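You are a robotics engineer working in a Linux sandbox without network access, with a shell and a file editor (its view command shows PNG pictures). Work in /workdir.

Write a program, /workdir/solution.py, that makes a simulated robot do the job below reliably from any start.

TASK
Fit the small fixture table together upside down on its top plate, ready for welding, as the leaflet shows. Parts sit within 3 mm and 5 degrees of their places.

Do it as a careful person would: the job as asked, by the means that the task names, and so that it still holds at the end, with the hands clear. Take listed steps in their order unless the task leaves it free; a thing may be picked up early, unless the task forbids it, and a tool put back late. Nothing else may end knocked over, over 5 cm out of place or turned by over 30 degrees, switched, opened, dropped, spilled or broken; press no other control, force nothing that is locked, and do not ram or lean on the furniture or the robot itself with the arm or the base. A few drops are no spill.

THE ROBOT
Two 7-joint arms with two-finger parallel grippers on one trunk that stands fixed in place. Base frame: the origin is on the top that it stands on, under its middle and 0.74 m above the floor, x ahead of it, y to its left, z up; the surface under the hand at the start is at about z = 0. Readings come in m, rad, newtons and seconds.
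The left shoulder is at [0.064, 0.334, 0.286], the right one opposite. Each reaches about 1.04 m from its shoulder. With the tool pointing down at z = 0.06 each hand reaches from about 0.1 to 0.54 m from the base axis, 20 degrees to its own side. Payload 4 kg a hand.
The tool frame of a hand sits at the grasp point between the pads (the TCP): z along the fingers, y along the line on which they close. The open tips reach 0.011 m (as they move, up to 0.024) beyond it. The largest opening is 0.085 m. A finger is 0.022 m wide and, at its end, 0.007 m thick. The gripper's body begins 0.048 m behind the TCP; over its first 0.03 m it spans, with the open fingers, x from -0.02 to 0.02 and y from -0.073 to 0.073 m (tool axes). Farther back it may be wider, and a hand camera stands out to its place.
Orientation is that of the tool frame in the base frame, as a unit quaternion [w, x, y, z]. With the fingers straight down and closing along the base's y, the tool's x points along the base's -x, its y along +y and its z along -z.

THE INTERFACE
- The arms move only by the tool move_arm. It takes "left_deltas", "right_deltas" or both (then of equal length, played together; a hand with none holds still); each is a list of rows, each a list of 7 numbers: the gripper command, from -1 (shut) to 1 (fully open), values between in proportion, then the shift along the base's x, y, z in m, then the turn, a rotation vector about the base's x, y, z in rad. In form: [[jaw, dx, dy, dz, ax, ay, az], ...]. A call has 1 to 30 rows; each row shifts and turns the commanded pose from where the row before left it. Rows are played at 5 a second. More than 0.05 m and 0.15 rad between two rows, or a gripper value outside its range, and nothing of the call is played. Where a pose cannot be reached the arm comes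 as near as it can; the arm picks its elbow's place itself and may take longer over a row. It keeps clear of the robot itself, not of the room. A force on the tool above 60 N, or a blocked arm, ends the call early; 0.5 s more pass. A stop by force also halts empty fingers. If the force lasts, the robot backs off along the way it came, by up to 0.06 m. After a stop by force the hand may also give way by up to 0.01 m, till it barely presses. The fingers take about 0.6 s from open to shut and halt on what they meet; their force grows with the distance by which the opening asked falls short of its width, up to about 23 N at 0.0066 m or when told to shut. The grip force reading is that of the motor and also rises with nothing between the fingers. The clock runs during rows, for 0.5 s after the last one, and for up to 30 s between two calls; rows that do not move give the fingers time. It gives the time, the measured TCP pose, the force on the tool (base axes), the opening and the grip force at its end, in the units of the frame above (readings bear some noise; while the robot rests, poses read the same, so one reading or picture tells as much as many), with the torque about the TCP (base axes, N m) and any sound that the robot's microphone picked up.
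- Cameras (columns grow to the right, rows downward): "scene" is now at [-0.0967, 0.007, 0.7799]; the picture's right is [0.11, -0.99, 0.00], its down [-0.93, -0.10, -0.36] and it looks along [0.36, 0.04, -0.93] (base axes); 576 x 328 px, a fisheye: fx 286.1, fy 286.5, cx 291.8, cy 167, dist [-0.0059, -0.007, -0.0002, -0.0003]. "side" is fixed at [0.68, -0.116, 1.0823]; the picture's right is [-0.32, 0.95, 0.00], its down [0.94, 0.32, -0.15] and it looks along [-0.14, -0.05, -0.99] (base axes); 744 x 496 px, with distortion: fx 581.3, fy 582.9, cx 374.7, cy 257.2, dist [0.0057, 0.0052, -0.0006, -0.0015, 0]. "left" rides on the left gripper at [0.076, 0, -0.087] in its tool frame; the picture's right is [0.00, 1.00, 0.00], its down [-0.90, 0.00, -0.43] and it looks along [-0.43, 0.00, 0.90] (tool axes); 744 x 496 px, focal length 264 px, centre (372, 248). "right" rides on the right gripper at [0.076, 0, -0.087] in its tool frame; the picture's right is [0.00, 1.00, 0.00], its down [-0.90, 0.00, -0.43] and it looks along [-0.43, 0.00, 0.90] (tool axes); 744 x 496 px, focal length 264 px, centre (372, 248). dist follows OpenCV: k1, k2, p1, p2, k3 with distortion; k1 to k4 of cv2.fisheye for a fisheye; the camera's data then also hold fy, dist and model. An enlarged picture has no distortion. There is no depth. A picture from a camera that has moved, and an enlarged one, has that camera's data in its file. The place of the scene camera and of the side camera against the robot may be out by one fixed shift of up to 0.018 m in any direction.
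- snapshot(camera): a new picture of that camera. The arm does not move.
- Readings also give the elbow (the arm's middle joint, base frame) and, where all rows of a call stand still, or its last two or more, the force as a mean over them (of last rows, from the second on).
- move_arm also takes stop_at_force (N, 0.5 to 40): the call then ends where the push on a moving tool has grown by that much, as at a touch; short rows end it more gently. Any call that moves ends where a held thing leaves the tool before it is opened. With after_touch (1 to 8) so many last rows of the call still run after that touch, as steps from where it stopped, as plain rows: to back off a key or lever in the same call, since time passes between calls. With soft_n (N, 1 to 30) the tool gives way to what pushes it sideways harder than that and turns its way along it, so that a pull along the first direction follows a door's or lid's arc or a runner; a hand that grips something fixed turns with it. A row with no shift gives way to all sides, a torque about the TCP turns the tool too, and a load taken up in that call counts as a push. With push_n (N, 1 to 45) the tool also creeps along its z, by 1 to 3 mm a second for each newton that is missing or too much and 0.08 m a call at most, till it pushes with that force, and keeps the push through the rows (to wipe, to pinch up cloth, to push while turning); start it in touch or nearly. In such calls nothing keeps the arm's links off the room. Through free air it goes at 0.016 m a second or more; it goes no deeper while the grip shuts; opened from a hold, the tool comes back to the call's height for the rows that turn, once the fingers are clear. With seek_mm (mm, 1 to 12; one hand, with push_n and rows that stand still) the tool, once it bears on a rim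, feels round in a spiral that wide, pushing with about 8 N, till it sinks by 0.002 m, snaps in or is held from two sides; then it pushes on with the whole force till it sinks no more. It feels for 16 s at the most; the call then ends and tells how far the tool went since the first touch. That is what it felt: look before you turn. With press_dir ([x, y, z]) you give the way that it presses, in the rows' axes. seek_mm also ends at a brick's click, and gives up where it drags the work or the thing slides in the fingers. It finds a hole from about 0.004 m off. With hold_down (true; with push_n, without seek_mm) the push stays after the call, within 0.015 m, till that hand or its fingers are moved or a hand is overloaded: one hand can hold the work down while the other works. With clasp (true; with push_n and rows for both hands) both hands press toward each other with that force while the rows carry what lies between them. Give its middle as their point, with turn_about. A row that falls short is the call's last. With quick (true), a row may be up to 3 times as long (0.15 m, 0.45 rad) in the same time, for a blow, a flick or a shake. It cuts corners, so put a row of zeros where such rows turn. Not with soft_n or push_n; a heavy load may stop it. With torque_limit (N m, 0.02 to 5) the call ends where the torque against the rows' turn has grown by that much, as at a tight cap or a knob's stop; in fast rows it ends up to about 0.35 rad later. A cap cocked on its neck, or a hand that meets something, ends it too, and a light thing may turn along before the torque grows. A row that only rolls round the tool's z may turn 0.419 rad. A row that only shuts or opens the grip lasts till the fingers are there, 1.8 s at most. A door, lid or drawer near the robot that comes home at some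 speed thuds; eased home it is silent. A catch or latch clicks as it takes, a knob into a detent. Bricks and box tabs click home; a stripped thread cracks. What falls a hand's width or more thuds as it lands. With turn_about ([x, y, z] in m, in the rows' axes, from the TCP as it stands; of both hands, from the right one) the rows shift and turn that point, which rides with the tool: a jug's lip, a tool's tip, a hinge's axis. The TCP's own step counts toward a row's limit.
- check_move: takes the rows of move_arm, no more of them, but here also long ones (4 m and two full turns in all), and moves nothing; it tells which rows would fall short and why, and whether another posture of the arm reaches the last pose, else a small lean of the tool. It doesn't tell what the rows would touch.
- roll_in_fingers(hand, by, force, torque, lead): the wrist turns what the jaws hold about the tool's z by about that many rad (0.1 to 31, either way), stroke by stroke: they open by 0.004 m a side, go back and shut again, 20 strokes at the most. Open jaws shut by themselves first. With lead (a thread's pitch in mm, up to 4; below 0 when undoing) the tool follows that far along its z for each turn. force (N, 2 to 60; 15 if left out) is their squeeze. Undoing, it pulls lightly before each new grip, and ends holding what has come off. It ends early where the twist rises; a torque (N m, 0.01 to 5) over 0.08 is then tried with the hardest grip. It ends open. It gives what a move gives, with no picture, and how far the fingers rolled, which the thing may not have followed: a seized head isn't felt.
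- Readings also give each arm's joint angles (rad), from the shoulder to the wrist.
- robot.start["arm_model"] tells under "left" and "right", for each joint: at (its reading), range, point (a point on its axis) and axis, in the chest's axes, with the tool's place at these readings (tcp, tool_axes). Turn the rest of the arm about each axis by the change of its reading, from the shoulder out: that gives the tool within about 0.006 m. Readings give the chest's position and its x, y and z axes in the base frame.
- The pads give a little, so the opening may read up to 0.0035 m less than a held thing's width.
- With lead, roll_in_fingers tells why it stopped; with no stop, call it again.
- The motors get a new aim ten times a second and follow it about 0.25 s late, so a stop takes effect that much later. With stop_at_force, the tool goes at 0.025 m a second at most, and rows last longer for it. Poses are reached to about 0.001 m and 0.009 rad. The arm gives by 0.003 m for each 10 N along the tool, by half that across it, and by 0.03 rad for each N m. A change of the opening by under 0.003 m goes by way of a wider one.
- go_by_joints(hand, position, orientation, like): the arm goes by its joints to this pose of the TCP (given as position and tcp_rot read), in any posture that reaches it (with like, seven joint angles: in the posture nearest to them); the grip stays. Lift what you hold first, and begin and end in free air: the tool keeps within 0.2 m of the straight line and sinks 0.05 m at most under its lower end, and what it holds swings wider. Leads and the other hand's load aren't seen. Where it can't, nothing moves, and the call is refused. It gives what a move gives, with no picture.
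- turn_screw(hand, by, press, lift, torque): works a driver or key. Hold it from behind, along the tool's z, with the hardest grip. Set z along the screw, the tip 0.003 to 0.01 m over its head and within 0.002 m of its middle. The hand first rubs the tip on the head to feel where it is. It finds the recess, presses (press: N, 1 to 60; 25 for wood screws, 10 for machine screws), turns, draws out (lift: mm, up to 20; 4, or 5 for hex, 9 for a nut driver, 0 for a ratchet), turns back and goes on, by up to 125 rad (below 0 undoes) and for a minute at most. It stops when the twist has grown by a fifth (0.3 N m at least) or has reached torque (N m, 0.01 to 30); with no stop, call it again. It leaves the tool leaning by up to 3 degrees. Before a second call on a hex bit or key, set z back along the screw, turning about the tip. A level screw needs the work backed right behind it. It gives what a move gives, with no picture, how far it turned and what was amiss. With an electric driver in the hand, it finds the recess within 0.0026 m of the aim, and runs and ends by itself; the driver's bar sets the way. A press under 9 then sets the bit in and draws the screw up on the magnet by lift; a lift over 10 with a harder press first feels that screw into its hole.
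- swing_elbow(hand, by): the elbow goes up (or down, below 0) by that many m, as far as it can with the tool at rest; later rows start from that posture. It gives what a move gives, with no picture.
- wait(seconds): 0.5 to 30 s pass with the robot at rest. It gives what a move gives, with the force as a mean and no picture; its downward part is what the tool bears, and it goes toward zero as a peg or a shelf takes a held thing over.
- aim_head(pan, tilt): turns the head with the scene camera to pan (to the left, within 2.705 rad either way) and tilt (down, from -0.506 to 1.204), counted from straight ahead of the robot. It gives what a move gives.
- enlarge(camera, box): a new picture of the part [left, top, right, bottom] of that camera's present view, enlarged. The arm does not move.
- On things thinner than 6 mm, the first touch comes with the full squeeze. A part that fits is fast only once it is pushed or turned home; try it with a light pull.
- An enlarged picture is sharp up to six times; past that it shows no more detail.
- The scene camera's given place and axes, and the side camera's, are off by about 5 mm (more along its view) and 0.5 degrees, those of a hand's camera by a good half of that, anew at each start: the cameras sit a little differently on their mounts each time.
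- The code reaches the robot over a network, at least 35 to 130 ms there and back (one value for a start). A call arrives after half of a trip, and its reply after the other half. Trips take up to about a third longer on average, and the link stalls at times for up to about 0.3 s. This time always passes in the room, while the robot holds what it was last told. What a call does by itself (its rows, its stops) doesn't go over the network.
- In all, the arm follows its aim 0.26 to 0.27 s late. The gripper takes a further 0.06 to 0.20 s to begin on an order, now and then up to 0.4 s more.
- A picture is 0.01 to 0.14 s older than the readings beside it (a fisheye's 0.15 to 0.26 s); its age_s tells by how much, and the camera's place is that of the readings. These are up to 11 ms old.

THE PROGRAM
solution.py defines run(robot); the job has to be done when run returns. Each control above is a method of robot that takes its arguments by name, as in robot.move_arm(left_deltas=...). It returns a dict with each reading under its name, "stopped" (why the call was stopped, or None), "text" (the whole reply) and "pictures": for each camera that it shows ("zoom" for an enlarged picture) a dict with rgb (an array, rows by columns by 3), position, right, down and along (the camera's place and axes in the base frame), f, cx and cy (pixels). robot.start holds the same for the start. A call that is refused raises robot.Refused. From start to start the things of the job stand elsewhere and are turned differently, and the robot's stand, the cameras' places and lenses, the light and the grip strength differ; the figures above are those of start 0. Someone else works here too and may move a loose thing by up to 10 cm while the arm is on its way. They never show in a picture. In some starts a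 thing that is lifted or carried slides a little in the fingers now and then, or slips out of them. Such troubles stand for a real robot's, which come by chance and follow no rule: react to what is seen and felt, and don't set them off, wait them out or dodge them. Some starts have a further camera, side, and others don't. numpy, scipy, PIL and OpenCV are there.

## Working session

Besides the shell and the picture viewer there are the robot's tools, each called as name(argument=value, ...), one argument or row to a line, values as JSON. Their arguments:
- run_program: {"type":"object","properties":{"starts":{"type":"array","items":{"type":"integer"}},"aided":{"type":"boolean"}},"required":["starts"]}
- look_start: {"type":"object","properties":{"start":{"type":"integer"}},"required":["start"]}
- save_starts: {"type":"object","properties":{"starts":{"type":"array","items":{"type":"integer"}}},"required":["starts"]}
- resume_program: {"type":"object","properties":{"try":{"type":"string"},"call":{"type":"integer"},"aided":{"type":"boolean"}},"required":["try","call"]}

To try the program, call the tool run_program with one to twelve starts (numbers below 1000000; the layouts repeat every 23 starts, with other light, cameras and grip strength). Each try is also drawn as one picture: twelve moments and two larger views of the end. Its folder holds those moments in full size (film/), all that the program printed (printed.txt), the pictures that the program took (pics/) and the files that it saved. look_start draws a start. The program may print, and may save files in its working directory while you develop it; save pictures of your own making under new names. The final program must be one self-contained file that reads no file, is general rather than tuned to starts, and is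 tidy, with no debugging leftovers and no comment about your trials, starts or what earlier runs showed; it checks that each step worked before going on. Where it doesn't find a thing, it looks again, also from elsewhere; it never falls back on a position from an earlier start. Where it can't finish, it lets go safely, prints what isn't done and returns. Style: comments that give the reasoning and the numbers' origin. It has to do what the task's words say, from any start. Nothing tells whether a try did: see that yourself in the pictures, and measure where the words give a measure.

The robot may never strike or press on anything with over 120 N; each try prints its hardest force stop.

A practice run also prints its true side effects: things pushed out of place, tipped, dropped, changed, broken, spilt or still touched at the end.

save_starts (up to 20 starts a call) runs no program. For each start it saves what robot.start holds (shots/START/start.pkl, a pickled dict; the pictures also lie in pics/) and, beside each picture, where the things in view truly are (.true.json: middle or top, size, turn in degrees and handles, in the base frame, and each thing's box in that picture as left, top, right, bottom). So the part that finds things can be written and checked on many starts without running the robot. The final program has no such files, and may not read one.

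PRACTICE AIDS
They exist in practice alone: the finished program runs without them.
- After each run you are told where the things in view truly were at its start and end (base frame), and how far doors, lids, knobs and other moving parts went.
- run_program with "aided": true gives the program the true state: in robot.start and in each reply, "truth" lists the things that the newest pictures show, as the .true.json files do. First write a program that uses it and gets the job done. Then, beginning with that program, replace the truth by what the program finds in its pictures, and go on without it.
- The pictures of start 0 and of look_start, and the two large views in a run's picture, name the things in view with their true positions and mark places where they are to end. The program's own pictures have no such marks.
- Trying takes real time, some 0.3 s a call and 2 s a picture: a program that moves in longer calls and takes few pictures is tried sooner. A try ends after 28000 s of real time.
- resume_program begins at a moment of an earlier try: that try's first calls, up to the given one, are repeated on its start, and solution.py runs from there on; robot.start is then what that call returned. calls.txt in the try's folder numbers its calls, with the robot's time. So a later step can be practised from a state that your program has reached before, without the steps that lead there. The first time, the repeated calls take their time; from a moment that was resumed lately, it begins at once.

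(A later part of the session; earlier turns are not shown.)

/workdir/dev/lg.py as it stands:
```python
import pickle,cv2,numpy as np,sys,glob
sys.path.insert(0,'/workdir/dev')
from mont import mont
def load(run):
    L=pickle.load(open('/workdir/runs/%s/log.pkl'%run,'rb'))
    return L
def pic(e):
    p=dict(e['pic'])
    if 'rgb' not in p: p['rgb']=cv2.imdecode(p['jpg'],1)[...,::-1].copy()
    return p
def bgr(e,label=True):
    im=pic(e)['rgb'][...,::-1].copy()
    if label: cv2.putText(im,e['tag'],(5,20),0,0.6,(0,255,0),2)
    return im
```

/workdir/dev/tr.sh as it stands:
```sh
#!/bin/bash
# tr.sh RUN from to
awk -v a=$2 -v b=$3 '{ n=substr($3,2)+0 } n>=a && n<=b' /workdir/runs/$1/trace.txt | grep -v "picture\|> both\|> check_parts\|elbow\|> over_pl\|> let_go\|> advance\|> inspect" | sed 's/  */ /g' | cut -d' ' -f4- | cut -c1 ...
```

```bash
cd /workdir && dev/tr.sh 029_start31 265 350 220; cat dev/show.py dev/showz.py dev/tv.py
```

```text
#266 rest error [0.4 0.5 1.4]
#267 < track_plate True 0.91 0.85 0.96 plate@(0.4501 0.1347 0.0027 y0.0 t0) vs truth [-0.1 0.3 -0.3] yaw 0.0 tilt 0.0/0
#267 < next_plan PLAN short rib@(0.0824 0.1349 0.0239 y90.0 t0) [top cost 0.40 tool-tilt 11 roll 0] goal (0.3131 0.1347 0.0212 y-90.0 t0) cpu 4.3
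#270 rest error [ 1.5 3.7 -1.3]
#271 < measure 1.00 short rib@(0.0824 0.1349 0.0239 y90.0 t0) vs truth [ 0.1 0.4 -0.1] yaw 0.0 tilt 0.3/0 1.00 1.00 1.00
#271 < inspect True 
#271 > pick short rib@(0.0824 0.1349 0.0239 y90.0 t0) [top cost 0.40 tool-tilt 11 roll 0]
#274 move ['stop_at_force'] pos-aim [ 0.6 -1.4 1.7] z 38.6 F [ 0.7 -0.6 0. ] o 21.1 
#276 < pick True vs truth [-0.4 0.5 -0.3] yaw 0.1 tilt 0.2/0
#276 > seat (-0.1370 0.0000 0.0185 y-90.0 t0) True
#277 HOOK short 5/8
#278 ! travel Dropped() 
#278 ! seat Dropped() 
#278 ! advance Dropped() [([0.273, 0.139, 0.002], -92.0, 90), ([0.349, 0.135, 0.021], -90.0, 0), ([0.551, 0.135, 0.021], 90.0, 0), ([0.269, 0.131, 0.006], -95.0, 90)]
#279 > find_lost [0.313 0.124 0.178]
#282 rest error [-1.9 2.4 -1. ]
#283 < track_plate True 0.89 0.83 0.96 plate@(0.4502 0.1349 0.0026 y0.0 t0) vs truth [-0.2 0.1 -0.4] yaw 0.0 tilt 0.0/0
#283 > add_fallen short rib . [0.313 0.124 0.000]
#283 < rough_poses x0 
#283 > add_fallen short rib . [0.313 0.124 0.000]
#283 < rough_poses x0 
#286 rest error [ 0.7 4.9 -0.6]
#287 < track_plate True 0.87 0.83 0.92 plate@(0.4500 0.1347 0.0026 y0.0 t0) vs truth [ 0. 0.3 -0.4] yaw 0.0 tilt 0.0/0
#287 > add_fallen short rib . [0.563 0.124 0.000]
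#287 < rough_poses x1 
#294 rest error [-0.5 1.2 -0.9]
#295 < lie_of 0.81 short rib@(0.2696 0.1314 0.0060 y85.2 t90) vs truth [-0.4 0.5 -0. ] yaw 0.2 tilt 90.0/90 cpu 7.0
#295 < note short rib@(0.2696 0.1314 0.0060 y85.2 t90) loose
#295 < add_fallen short rib@(0.2696 0.1314 0.0060 y85.2 t90) cpu 7.5
#295 < next_plan PLAN short rib@(0.2696 0.1314 0.0060 y85.2 t90) [side cost 0.00 tool-tilt 0 roll 90] goal (0.7501 0.1748 0.0200 y-90.0 t90) cpu 0.1
#298 rest error [-3.1 0.5 -1. ]
#302 rest error [-1. -0.6 -2.9]
#303 < measure 0.88 short rib@(0.2731 0.1388 0.0020 y87.9 t90) vs truth [ 0.2 0.2 -0. ] yaw -0.1 tilt 90.0/90 0.86 0.91 0.82
#303 < measure_anew True short rib@(0.2699 0.1315 0.0060 y85.1 t90) vs truth [-0.6 0.8 -0. ] yaw 0.1 tilt 90.0/90
#303 < inspect True 
#303 > pick short rib@(0.2699 0.1315 0.0060 y85.1 t90) [side cost 0.00 tool-tilt 0 roll 90]
#306 move ['stop_at_force'] pos-aim [ 1.2 -2.6 7.1] z 27.6 F [-1.4 0.8 1.9] o 43.9 stopped in row 11 (left hand): the force 
#308 move [] pos-aim [1.1 1.1 2.9] z 31.8 F [-1.1 0.4 3.7] o 0.0 stopped in row 1 (left hand): the held t ['stopped in row 1 (left hand): the held thing left the tool; the commanded pose is now the ']
#308 ! pick Dropped() 
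#308 ! advance Dropped() [([0.276, 0.139, 0.002], -91.0, 90), ([0.349, 0.135, 0.021], -90.0, 0), ([0.551, 0.135, 0.021], 90.0, 0), ([0.28, 0.129, 0.006], -90.0, 90)]
#309 > find_lost [0.270 0.131 0.093]
#314 < track_plate True 0.86 0.83 0.91 plate@(0.4503 0.1350 0.0026 y-0.0 t0) vs truth [-0.3 0. -0.4] yaw -0.0 tilt 0.0/0
#314 > add_fallen short rib . [0.270 0.131 0.000]
#314 < rough_poses x1 
#317 rest error [ 1.4 0.1 -0.9]
#322 < lie_of 0.86 short rib@(0.2795 0.1288 0.0060 y90.0 t90) vs truth [ 0.2 -0.5 -0. ] yaw -0.0 tilt 90.0/90 cpu 7.7
#322 < note short rib@(0.2795 0.1288 0.0060 y90.0 t90) loose
#322 < add_fallen short rib@(0.2795 0.1288 0.0060 y90.0 t90) cpu 8.2
#322 < next_plan None cpu 21.2
#322 > find_lost [0.273 0.139 0.002]
#327 < track_plate True 0.92 0.89 0.95 plate@(0.4505 0.1347 0.0026 y-0.1 t0) vs truth [-0.5 0.3 -0.4] yaw -0.1 tilt 0.0/0
#327 > add_fallen short rib . [0.273 0.139 0.000]
#327 < rough_poses x0 
#327 > add_fallen short rib . [0.273 0.139 0.000]
#327 < rough_poses x0 
#330 rest error [ 2. 3.6 -2.6]
#331 < track_plate True 0.88 0.80 0.95 plate@(0.4502 0.1349 0.0027 y-0.0 t0) vs truth [-0.2 0.1 -0.3] yaw -0.0 tilt 0.0/0
#331 > add_fallen short rib . [0.523 0.139 0.000]
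#331 < rough_poses x0 
#331 > add_fallen short rib . [0.523 0.139 0.000]
#331 < rough_poses x0 
#335 rest error [ 1.8 -0. 1.4]
#336 < track_plate True 0.90 0.95 0.88 plate@(0.4504 0.1345 0.0027 y0.0 t0) vs truth [-0.4 0.5 -0.3] yaw 0.0 tilt 0.0/0
#336 > add_fallen short rib . [0.398 0.355 0.000]
#336 < rough_poses x0 
#336 > add_fallen short rib . [0.398 0.355 0.000]
#336 < rough_poses x0 
#339 rest error [ 2.7 0.6 -0.9]
#340 < track_plate True 0.96 0.92 1.00 plate@(0.4505 0.1348 0.0026 y0.1 t0) vs truth [-0.5 0.2 -0.4] yaw 0.1 tilt 0.0/0
#340 > add_fallen short rib . [0.148 0.355 0.000]
#340 < rough_poses x0 
#340 > add_fallen short rib . [0.148 0.355 0.000]
#340 < rough_poses x0 
#340 < look NO VIEW [0.023 0.139 0.000] -1.57 -4.71 0.20 0.38
#340 < track_plate False 0.90 1.00 0.63 plate@(0.4505 0.1348 0.0026 y0.1 t0) vs truth [-0.5 0.2 -0.4] yaw 0.1 tilt 0.0/0
#344 < track_plate True 0.93 0.85 1.00 plate@(0.4506 0.1349 0.0026 y-0.1 t0) vs truth [-0.6 0.1 -0.4] yaw -0.1 tilt 0.0/0
#344 > add_fallen short rib . [0.148 -0.078 0.000]
#344 < rough_poses x0 
#344 > add_fallen short rib . [0.148 -0.078 0.000]
#344 < rough_poses x0 
#347 rest error [0.1 4.1 2.2]
#348 < track_plate True 0.97 0.99 0.94 plate@(0.4503 0.1348 0.0026 y-0.1 t0) vs truth [-0.3 0.2 -0.4] yaw -0.1 tilt 0.0/0
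#348 > add_fallen short rib . [0.398 -0.078 0.000]
#348 < rough_poses x0 
#348 > add_fallen short rib . [0.398 -0.078 0.000]
#348 < rough_poses x0 
#348 ! find_lost GiveUp('a part is lost') 
#348 ! plan_for GiveUp('a part is lost') 
#348 ! assemble GiveUp('a part is lost') 
#348 > withdraw
#349 END
exec(open('/workdir/dev/tv.py').read())
# show.py RUN k k k ... : pictures with what was believed
run=sys.argv[1]; L=load(run); ims=[]
for k in sys.argv[2:]:
    e=L[int(k)]; v=view(e); T=known(e); im=draw(v,[t for t in T if t.shape is not LEAFLET],T,1); cv2.putText(im,'%s #%d'%(k,e['n']),(5,20),0,0.6,(0,255,255),2); ims.append(im)
while len(ims)%2 and len(ims)>1: ims.append(ims[0]*0)
cv2.imwrite('/tmp/o.png',np.vstack([np.hstack(ims[i:i+2]) for i in range(0,len(ims),2)]))
exec(open('/workdir/dev/tv.py').read())
# showz.py RUN x y n n ...: crops round a point of the pictures taken just before call n, with what was believed after
run=sys.argv[1]; L=load(run); c=np.array([float(sys.argv[2]),float(sys.argv[3]),0.02]); rows=[]
for n in map(int,sys.argv[4:]):
    k=max(i for i,e in enumerate(L) if e['n']<=n); T=known(L[min(k+1,len(L)-1)]); row=[]
    for e in L[k-1:k+1]:
        v=view(e); im=draw(v,[t for t in T if t.shape is not LEAFLET],T,2); u,w=np.int32(v.project(c)*2); im=cv2.copyMakeBorder(im,400,400,400,400,0)[w+200:w+600,u:u+800].copy()
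        cv2.putText(im,'#%d'%e['n'],(5,20),0,0.6,(0,255,255),2); row.append(im)
    rows.append(np.hstack(row))
cv2.imwrite('/tmp/o.png',np.vstack(rows))
import sys,time; sys.path.insert(0,'/workdir/dev')
from lg import *
for f in sorted(glob.glob('/workdir/dev/s/[0-8]*.py')): exec(compile(open(f).read(),f,'exec'))
np.set_printoptions(precision=2,suppress=True,linewidth=170)
SH={'long rib':LONG,'short rib':SHORT,'red leg frame':FRAME}
BY={'long rib':LONG,'short rib':SHORT,'leg frame':FRAME,'plate':PLATE,'leaflet':LEAFLET}
def view(e,corr=None):
    if corr is None: corr=e.get('corr',np.zeros(6))
    return View(pic(e),np.zeros(6) if e['cam']=='scene' else corr,None if e['cam']=='scene' else e['read'][e['cam']+'_opening'])
def known(e): return [Thing(BY[n],Pose(p,R)) for n,p,R in e['things'] if n in BY]
def tthing(t):
    return Thing(SH.get(t['name'],PLATE),level(t['centre'] if t['name'] in SH else [*t['centre'][:2],0.0025],np.radians(t['yaw'])))
def draw(v,things,others=(),z=1):
    im=np.clip(v.rgb[...,::-1],0,255).astype('u1'); im[v.clear==0]=im[v.clear==0]//2+60
    im=cv2.resize(im,None,fx=z,fy=z,interpolation=cv2.INTER_CUBIC)
    for t in things:
        point,normal,rim,_=v.outline(t,[o for o in others if o is not t],t.shape in (LONG,SHORT)); pixel,found=v.seek(t,point,normal,rim,0); u=v.project(t.pose(point))
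        ok=found&(np.abs(((u-pixel)*normal).sum(1))<1)
        for q,o in zip(u,ok): cv2.circle(im,tuple(np.int32(((q+.5)*z-.5)*16)),14,(0,255,0) if o else (255,0,255),-1,cv2.LINE_AA,4)
    return im
def diff(t,tt):
    d=tt.pose.inverse()@t.pose
    if d.R[0,0]<0: d=d@level((0,0,0),np.pi)
    return np.r_[d.p*1e3,np.degrees(rotvec(d.R))]
def calib(L):
    return next(e['corr'] for e in L if 'corr' in e and e['corr'].any())
class FakeArm(Arm):
    def __init__(s,start,side,read=None):
        class R: pass
        r=R(); r.start=start; Arm.__init__(s,r,side)
        if read: s.take(read); s.aim=s.pose
def scene_of(run,e):
    """A Scene as the program believed it at that picture."""
    n=int(run.split('start')[1]); st=pickle.load(open('/workdir/shots/%d/start.pkl'%(n if n<25 else n%23),'rb'))
    arm=FakeArm(st,e['cam'],e['read']); arm.correction=e['corr']
    T=known(e); sc=Scene(arm,T[0]); sc.fixed+=[t for t in T if t.shape is LEAFLET]
    for k,(p,R) in e['racks'].items(): sc.racks[BY[k]]=Thing(RACK[BY[k]],Pose(p,R))
    for t in T:
        if t.shape in (LONG,SHORT,FRAME):
            i=next((i for i,(p,R) in e['fitted'].items() if np.allclose(p,t.pose.p)),None)
            if i is None: sc.loose.append(t)
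            else: sc.fitted[i]=t
    return sc
def job_of(run,e):
    j=Job(None); j.scene=scene_of(run,e); j.arm=j.scene.arm; return j
def vs(th,truth):
    c=[t for t in truth if SH.get(t['name']) is th.shape]; t=min(c,key=lambda t:np.linalg.norm(t['centre']-th.pose.p)); y=np.radians(t['yaw'])
    return np.r_[turn(-y*UP)@(th.pose.p-t['centre'])*1e3,np.degrees(wrap(2*(bearing(th.pose.R[:,0])-y))/2),np.degrees(np.arccos(min(1,th.pose.R[2,2])))-t['tilt']]
```

```bash
cd /workdir && ls dev; dev/tr.sh 029_start31 190 212 220; cat dev/t_plan.py | head -40; cat dev/t_stress2.py
```

```text
a2
aided1.py
base.py
brief.py
build.sh
ed.py
hook_drop.py
ins.py
kin0.py
lg.py
mont.py
pf0.py
s
s_old
s_old2
s_old3
s_old4
s_old5
s_old6
show.py
showz.py
t_case.py
t_drag.py
t_fallen.py
t_fallen2.py
t_fr.py
t_leaf.py
t_leaf2.py
t_leaf3.py
t_plan.py
t_stand.py
t_stress.py
t_stress2.py
tr.sh
tv.py
x_seek.py
#190 ! travel Dropped() 
#190 ! seat Dropped() 
#190 ! advance Dropped() [([0.273, 0.139, 0.002], -92.0, 90), ([0.172, 0.135, 0.024], -90.0, 0), ([0.127, 0.135, 0.024], -90.0, 0), ([0.082, 0.135, 0.024], -90.0, 0)]
#191 > find_lost [0.346 0.126 0.178]
#194 rest error [-2.5 2.8 -1.9]
#195 < track_plate True 0.89 0.85 0.95 plate@(0.4501 0.1348 0.0026 y-0.0 t0) vs truth [-0.1 0.2 -0.4] yaw -0.0 tilt 0.0/0
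#195 > add_fallen short rib . [0.346 0.126 0.000]
#195 < rough_poses x2 
#202 rest error [ 1.7 -0.6 1. ]
#203 < lie_of 0.98 short rib@(0.2730 0.1388 0.0020 y88.1 t90) vs truth [ 0.2 -0. -0. ] yaw 0.1 tilt 90.0/90 cpu 8.2
#203 < note short rib@(0.2730 0.1388 0.0020 y88.1 t90) loose
#203 < add_fallen short rib@(0.2730 0.1388 0.0020 y88.1 t90) cpu 8.7
#203 < next_plan PLAN short rib@(0.2730 0.1388 0.0020 y88.1 t90) [side cost 1.20 tool-tilt 0 roll 90] goal (0.7501 0.1748 0.0200 y-90.0 t90) cpu 0.2
#206 rest error [ 1.6 -2.2 -1.4]
#210 rest error [ 1.3 -3.4 -1.2]
#211 < measure_anew True short rib@(0.2731 0.1388 0.0020 y88.0 t90) vs truth [ 0.2 0.1 -0. ] yaw 0.0 tilt 90.0/90
#211 < inspect True 
#211 < next_plan PLAN short rib@(0.1724 0.1349 0.0236 y90.0 t0) [top cost 0.30 tool-tilt 9 roll 0] goal (0.3486 0.1348 0.0211 y-90.0 t0) cpu 3.3
exec(open('/workdir/dev/tv.py').read())
def P(p): return '(%.3f %.3f %.3f y%.0f t%.0f)'%(*p.p,np.degrees(bearing(p.R[:,0])),np.degrees(np.arccos(np.clip(p.R[2,2],-1,1))))
def setup(run,k=-1):
    L=load(run); e=L[k]; job=job_of(run,e); sc=job.scene
    sc.ground=[v for v in (view(x,e['corr']) for x in L if 'calibrate' in x['tag']) if v.camera.p[2]>0.3]
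    leaf=[t for t in sc.fixed if t.shape is LEAFLET]
    if leaf: job.arm.fence=leaf[0].pose@Pose((0,LEAFLET.high[1],0))
    return job,L
def play(sc,until=4,quiet=False):
    out=[]
    for n in range(30):
        idx=min(set(range(11))-set(sc.fitted))
        if idx>=until: return True,out
        c0=time.process_time(); pl=sc.next_plan(idx)
        if not pl: out.append('NO PLAN %d'%idx); quiet or print('  NO PLAN',idx,'cpu %.1f'%(time.process_time()-c0)); return False,out
        part=pl.part; fit_=np.linalg.norm(pl.goal.p-sc.place(idx).p)<0.001
        out.append(pl.grip.kind+('!' if fit_ else ''))
        quiet or print('  ',idx,part.shape.name,P(part.pose),pl.grip.kind,'cost %.1f'%pl.grip.cost,'->','PLACE' if fit_ else P(pl.goal),'cpu %.1f'%(time.process_time()-c0),flush=True)
        sc.forget(part); part.pose=pl.goal
        if fit_: sc.fitted[idx]=part
        else: sc.loose.append(part)
    return False,out
if __name__=='__main__':
  for run in sys.argv[1:]:
    job,L=setup(run); sc=job.scene; print(run,[P(p.pose) for p in sc.parts(LONG)],sc.missing(LONG))
    if sc.missing(LONG):
        v=[view(x) for x in L[-3:]]; pose=job.rough_poses(LONG,v[0],sc.plate.pose.p)[0]; job.note(job.lie_of(LONG,pose,v)[1])
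    play(sc)
exec(open('/workdir/dev/t_stress.py').read().split("if __name__=='__main__':\n    lo")[0])
def fall(sc,part,a,b,rng):
    for _ in range(30):
        t=rng.uniform(0,1) if rng.random()<0.7 else 0; ya,yb=bearing(a.R[:,0]),bearing(b.R[:,0]); dy=wrap(2*(yb-ya))/2
        xy=(a.p+t*(b.p-a.p))[:2]+rng.normal(0,0.02,2); yaw=ya+np.clip(2*t-1,0,1)*dy+rng.normal(0,0.17 if t else 0.03)
        if drop(sc,part,xy,yaw,rng.choice([-1,1])): return True
    return False
def multi(seed,verbose=False):
    rng=np.random.default_rng(seed); run=RUNS[seed%len(RUNS)]; idx=int(rng.choice([0,0,1,2,4,4,5,6,8])); base,a,b=stages(run)[idx]
    sc=clone(base); sc.snags=[]; sc.misses=[]; sc.loose.append(Thing(PLACES[idx][0],a)); until=4 if idx<4 else 8 if idx<8 else 10; left=3; out=[]
    for n in range(40):
        i=min(set(range(11))-set(sc.fitted))
        if i>=until: return True,out,sc
        c0=time.process_time()
        for sc.spare in SPARE:
            pl=sc.next_plan(i)
            if pl: break
        if not pl: out.append('NO PLAN %d'%i); return False,out,sc
        part=pl.part; fit_=np.linalg.norm(pl.goal.p-sc.place(i).p)<0.001; p0=part.pose
        out.append(part.shape.name[:2]+':'+pl.grip.kind+('!' if fit_ else '')+('*' if sc.spare<SPARE[0] else ''))
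        verbose and print('  ',i,part.shape.name,P(part.pose),pl.grip.kind,'cost %.1f'%pl.grip.cost,'->','PLACE' if fit_ else P(pl.goal),'cpu %.1f'%(time.process_time()-c0),flush=True)
        sc.forget(part)
        if pl.grip.kind=='face':
            w=pl.goal.p-p0.p
            if p0.p[2]>0.005 and rng.random()<0.6:
                part.pose=p0+w*rng.choice([0,0.3]); sc.snags.append(part.pose+0.006*unit(w)); out[-1]+='(snag)'
            else: part.pose=pl.goal+rng.normal(0,0.0015,3)*(1,1,0)
            sc.loose.append(part); continue
        skims=part.shape is FRAME and not fit_ and sc.stands(part)
        if left and not skims and rng.random()<0.6 and fall(sc,part,p0,pl.goal,rng):
            left-=1; sc.loose.append(part); out[-1]+='(drop)'; verbose and print('     dropped',P(part.pose)); continue
        part.pose=pl.goal
        if fit_: sc.fitted[i]=part
        else: sc.loose.append(part)
    return False,out,sc
if __name__=='__main__':
    if sys.argv[1]=='case':
        ims=[]
        for s in sys.argv[2:]:
            print(s); ok,out,sc=multi(int(s),True); ims.append(plot(sc)); print(ok,[(p.shape.name[:2],P(p.pose)) for p in sc.loose if not sc.stands(p) or p.shape is FRAME]); pickle.dump([(p.shape.name,p.pose.p,p.pose.R) for p in sc.loose],open('/tmp/case%s.pkl'%s,'wb'))
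        cv2.imwrite('/tmp/o.png',np.hstack(ims))
    else:
        bad=[]
        for seed in range(int(sys.argv[1]),int(sys.argv[2])):
            c0=time.process_time(); ok,out,sc=multi(seed); print(seed,ok,' '.join(out),'cpu %.0f'%(time.process_time()-c0),flush=True)
```

```bash
cd /workdir && python dev/showz.py 029_start31 0.275 0.135 303 322 && grep -h "Dropped() \[" runs/028*/trace.txt runs/02[0-2]*/trace.txt | cut -c1-150 | head -40; python dev/brief.py 028 | cut -c1-700
```

```text
 132.8 c18 #90    ! advance Dropped() []
 455.0 c46 #350    ! advance Dropped() []
 208.0 c24 #146    ! advance Dropped() []
 395.8 c53 #290    ! advance Dropped() []
 682.0 c75 #520    ! advance Dropped() []
  99.5 c16 #60    ! advance Dropped() []
 217.8 c37 #137    ! advance Dropped() []
 100.4 c16 #60    ! advance Dropped() []
 275.1 c43 #184    ! advance Dropped() []
 164.5 c15 #97    ! advance Dropped() [([0.702, -0.454, 0.024], -135.0, 0), ([0.494, -0.142, 0.006], 135.0, 100), ([0.374, -0.263, 0.021], 135.0, 0), 
 278.3 c25 #158    ! advance Dropped() [([0.702, -0.454, 0.024], -135.0, 0), ([0.479, -0.176, 0.007], 135.0, 90), ([0.374, -0.263, 0.021], 135.0, 0), 
 633.3 c106 #362    ! advance Dropped() [([0.702, -0.454, 0.024], -135.0, 0), ([0.479, -0.158, 0.021], -45.0, 0), ([0.374, -0.263, 0.021], 135.0, 0), 
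 743.4 c117 #430    ! advance Dropped() [([0.486, -0.294, 0.021], -135.0, 0), ([0.22, -0.027, 0.029], -137.0, 4), ([0.186, 0.005, 0.024], -135.0, 0), 
 338.0 c28 #210    ! advance Dropped() [([0.552, 0.135, 0.021], -90.0, 0), ([0.349, 0.135, 0.021], -90.0, 0), ([0.278, 0.131, 0.002], -90.0, 90), ([0.
 419.0 c37 #263    ! advance Dropped() [([0.552, 0.135, 0.021], -90.0, 0), ([0.349, 0.135, 0.021], -90.0, 0), ([0.263, 0.133, 0.002], -90.0, 90), ([0.
  99.0 c14 #49    ! advance Dropped() [([0.817, 0.175, 0.024], -90.0, 0), ([0.772, 0.175, 0.024], -90.0, 0), ([0.727, 0.175, 0.024], -90.0, 0), ([0.46
 242.9 c28 #128    ! advance Dropped() [([0.817, 0.175, 0.024], -90.0, 0), ([0.772, 0.175, 0.024], -90.0, 0), ([0.45, 0.078, 0.021], 0.0, 0), ([0.639,
 107.9 c17 #58    ! advance Dropped() [([0.817, 0.175, 0.024], -90.0, 0), ([0.772, 0.175, 0.024], -90.0, 0), ([0.715, 0.176, 0.02], -89.0, 90), ([0.45
 146.5 c25 #81    ! advance Dropped() [([0.817, 0.175, 0.024], -90.0, 0), ([0.772, 0.175, 0.024], -90.0, 0), ([0.734, 0.177, 0.02], -87.0, 90), ([0.45
 293.7 c39 #164    ! advance Dropped() [([0.761, 0.179, 0.02], -101.0, 90), ([0.45, 0.043, 0.021], 0.0, 0), ([0.45, 0.191, 0.021], 0.0, 0), ([0.45, 0.
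 429.4 c52 #255    ! advance Dropped() [([0.349, 0.135, 0.021], -90.0, 0), ([0.305, 0.135, 0.039], -91.0, 0), ([0.127, 0.135, 0.024], -90.0, 0), ([0.0
 102.0 c15 #49    ! advance Dropped() [([0.817, 0.175, 0.024], -90.0, 0), ([0.772, 0.175, 0.024], -90.0, 0), ([0.727, 0.175, 0.024], -90.0, 0), ([0.68
 176.2 c25 #89    ! advance Dropped() [([0.817, 0.175, 0.024], -90.0, 0), ([0.772, 0.175, 0.024], -90.0, 0), ([0.636, 0.16, 0.014], -69.0, 89), ([0.45
  89.3 c16 #38    ! advance Dropped() [([0.817, 0.175, 0.024], -90.0, 0), ([0.772, 0.175, 0.024], -90.0, 0), ([0.728, 0.175, 0.024], -90.0, 0), ([0.44
 132.3 c27 #59    ! advance Dropped() [([0.817, 0.175, 0.024], -90.0, 0), ([0.772, 0.175, 0.024], -90.0, 0), ([0.728, 0.175, 0.024], -90.0, 0), ([0.44
 412.6 c51 #240    ! advance Dropped() [([0.552, 0.135, 0.021], -90.0, 0), ([0.349, 0.135, 0.021], -90.0, 0), ([0.271, 0.134, 0.002], -91.0, 90), ([0.
 451.4 c56 #263    ! advance Dropped() [([0.552, 0.135, 0.021], -90.0, 0), ([0.349, 0.135, 0.021], -90.0, 0), ([0.279, 0.133, 0.002], -91.0, 90), ([0.
 531.7 c64 #317    ! advance Dropped() [([0.552, 0.135, 0.021], -90.0, 0), ([0.349, 0.135, 0.021], -90.0, 0), ([0.274, 0.132, 0.002], -91.0, 90), ([0.
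 702.0 c73 #427    ! advance Dropped() [([0.62, 0.236, 0.025], 134.0, 80), ([0.284, 0.344, 0.058], -178.0, 0)]
 768.1 c82 #463    ! advance Dropped() [([0.625, 0.31, 0.058], 180.0, 0), ([0.284, 0.344, 0.058], -178.0, 0)]
 821.3 c92 #486    ! advance Dropped() [([0.652, 0.321, 0.058], 172.0, 0), ([0.284, 0.344, 0.058], -178.0, 0)]
  79.1 c15 #36    ! advance Dropped() [([0.473, 0.334, 0.058], 3.0, 2), ([0.257, 0.32, 0.058], 173.0, 0)]
 121.2 c24 #54    ! advance Dropped() [([0.817, 0.175, 0.024], -90.0, 0), ([0.772, 0.175, 0.024], -90.0, 0), ([0.727, 0.175, 0.024], -90.0, 0), ([0.68
 165.5 c36 #75    ! advance Dropped() [([0.817, 0.175, 0.024], -90.0, 0), ([0.772, 0.175, 0.024], -90.0, 0), ([0.727, 0.175, 0.024], -90.0, 0), ([0.63
 574.0 c61 #329    ! advance Dropped() [([0.456, 0.148, 0.058], -1.0, 113), ([0.257, 0.32, 0.058], 173.0, 0)]
  83.6 c17 #38    ! advance Dropped() [([0.546, 0.324, 0.058], 148.0, 0), ([0.329, 0.326, 0.058], 164.0, 0)]
 185.8 c54 #88    ! advance Dropped() [([0.546, 0.324, 0.058], 148.0, 0), ([0.329, 0.327, 0.058], 173.0, 0)]
 250.9 c66 #118    ! advance Dropped() [([0.817, 0.175, 0.024], -90.0, 0), ([0.772, 0.175, 0.024], -90.0, 0), ([0.727, 0.175, 0.024], -90.0, 0), ([0.5
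 380.6 c31 #236    ! advance Dropped() [([0.452, 0.133, 0.099], -34.0, 0), ([0.281, 0.294, 0.058], 6.0, 0)]
  77.4 c14 #37    ! advance Dropped() [([0.518, 0.328, 0.059], -179.0, 10), ([0.271, 0.329, 0.058], 23.0, 0)]
028_start37 | 0#35 aside skimT | 0#49 w9F anew !!drop#90 LOST#92 fallenl | 0#105 anew w0 | 1#146 w0 | 2#174 w0 | 3#202 caught w9 | 4#243 w0 | 5#271 w9F anew w9F w9F w9F anew w9F w1 | 6#402 w0 | 7#431 w0 | 8#459 w0 | 9#487 w0 END t655.1 cpu68
028_start38 | 0#35 w2 | 1#66 w0 | 2#95 w0 | 3#123 caught w13 | 4#168 w0 | 5#196 w9F anew w0 | 6#254 w0 | 7#283 w0 | 8#311 w0 | 9#339 !!drop#350 LOST#351 fallenl | 9#364 w13F anew w2 END t561.2 cpu58
028_start39 | 0#35 aside skimT | 0#49 w0 | 1#77 w1 | 2#106 w1 | 3#135 !!drop#146 LOST#147 fallenl doubt doubt | 0#167 anew w6 | 3#214 aside | 3#233 anew w0 | 4#279 !!drop#290 LOST#292 fallens | 4#304 aside | 4#323 anew caught w9 | 5#381 w0 | 6#410 w1 | 7#439 w9F anew w10 | 8#509 !!drop#520 LOST#521 fallenl | 8#534 aside | 8#552 w0 | 9#580 w9F anew w9F w9F w9F anew w2 END t901.7 cpu90
028_start40 | 0#35 aside skimF | 0#49 w0 | 1#78 w0 | 2#106 w1 | 3#135 w0 | 4#163 w0 | 5#191 w0 | 6#219 w0 | 7#247 w0 | 8#276 w0 | 9#304 w0 END t438.7 cpu49
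028_start41 | 0#35 aside skimT | 0#49 w0 | 1#77 w0 | 2#105 w0 | 3#133 w8 | 4#169 w0 | 5#197 w0 | 6#226 w0 | 7#254 caught w9 | 8#295 w0 doubt | 9#331 w0 doubt doubt LOST#367 noview#443 NOTRACK#443 noview#443 NOTRACK#443 !!assemble GiveUp('a part is lost') #471 END t640.5 cpu119
028_start42 | 0#35 aside skimT | 0#49 !!drop#60 LOST#61 fallenl | 0#73 anew w6 | 1#126 !!drop#137 LOST#139 fallenl | 1#152 aside | 1#172 anew w2 | 2#223 w0 | 3#251 SHORT#252 JOINTS#254 w0 | 4#283 caught w9 | 5#323 w9F anew w8 | 6#390 w0 | 7#419 w2 | 8#449 w0 | 9#478 w0 END t708.4 cpu85
028_start43 | 0#35 aside skimT | 0#49 !!drop#60 LOST#61 fallenl | 0#73 anew w1 | 1#115 w0 | 2#144 w1 | 3#173 !!drop#184 LOST#185 fallenl | 3#197 anew w0 | 4#243 w2 | 5#273 w9F anew w9F w2 | 6#348 w3 | 7#380 w13F anew w9F w1 | 8#459 w0 | 9#487 w0 END t693.5 cpu88
028_start44 | 0#35 aside skimT | 0#49 w3 | 1#80 w0 | 2#108 w2 | 3#138 w0 | 4#166 w0 | 5#194 w2 | 6#224 w0 | 7#253 w0 | 8#281 w0 | 9#310 w0 END t439.2 cpu46
028_start45 JOINTS#9 | 0#37 aside skimF | 0#51 w0 | 1#80 w1 | 2#109 w3 | 3#140 w0 | 4#168 w0 | 5#196 w0 | 6#224 w0 | 7#252 w0 | 8#281 w0 | 9#310 w0 END t492.1 cpu52
028_start46 noview#19 | 0#31 aside skimT | 0#45 w9F anew w2 | 1#106 w5 | 2#139 w6 | 3#173 w7 | 4#208 w0 | 5#236 w1 | 6#265 w0 | 7#293 w0 | 8#321 w0 | 9#349 w0 END t476.8 cpu44
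```

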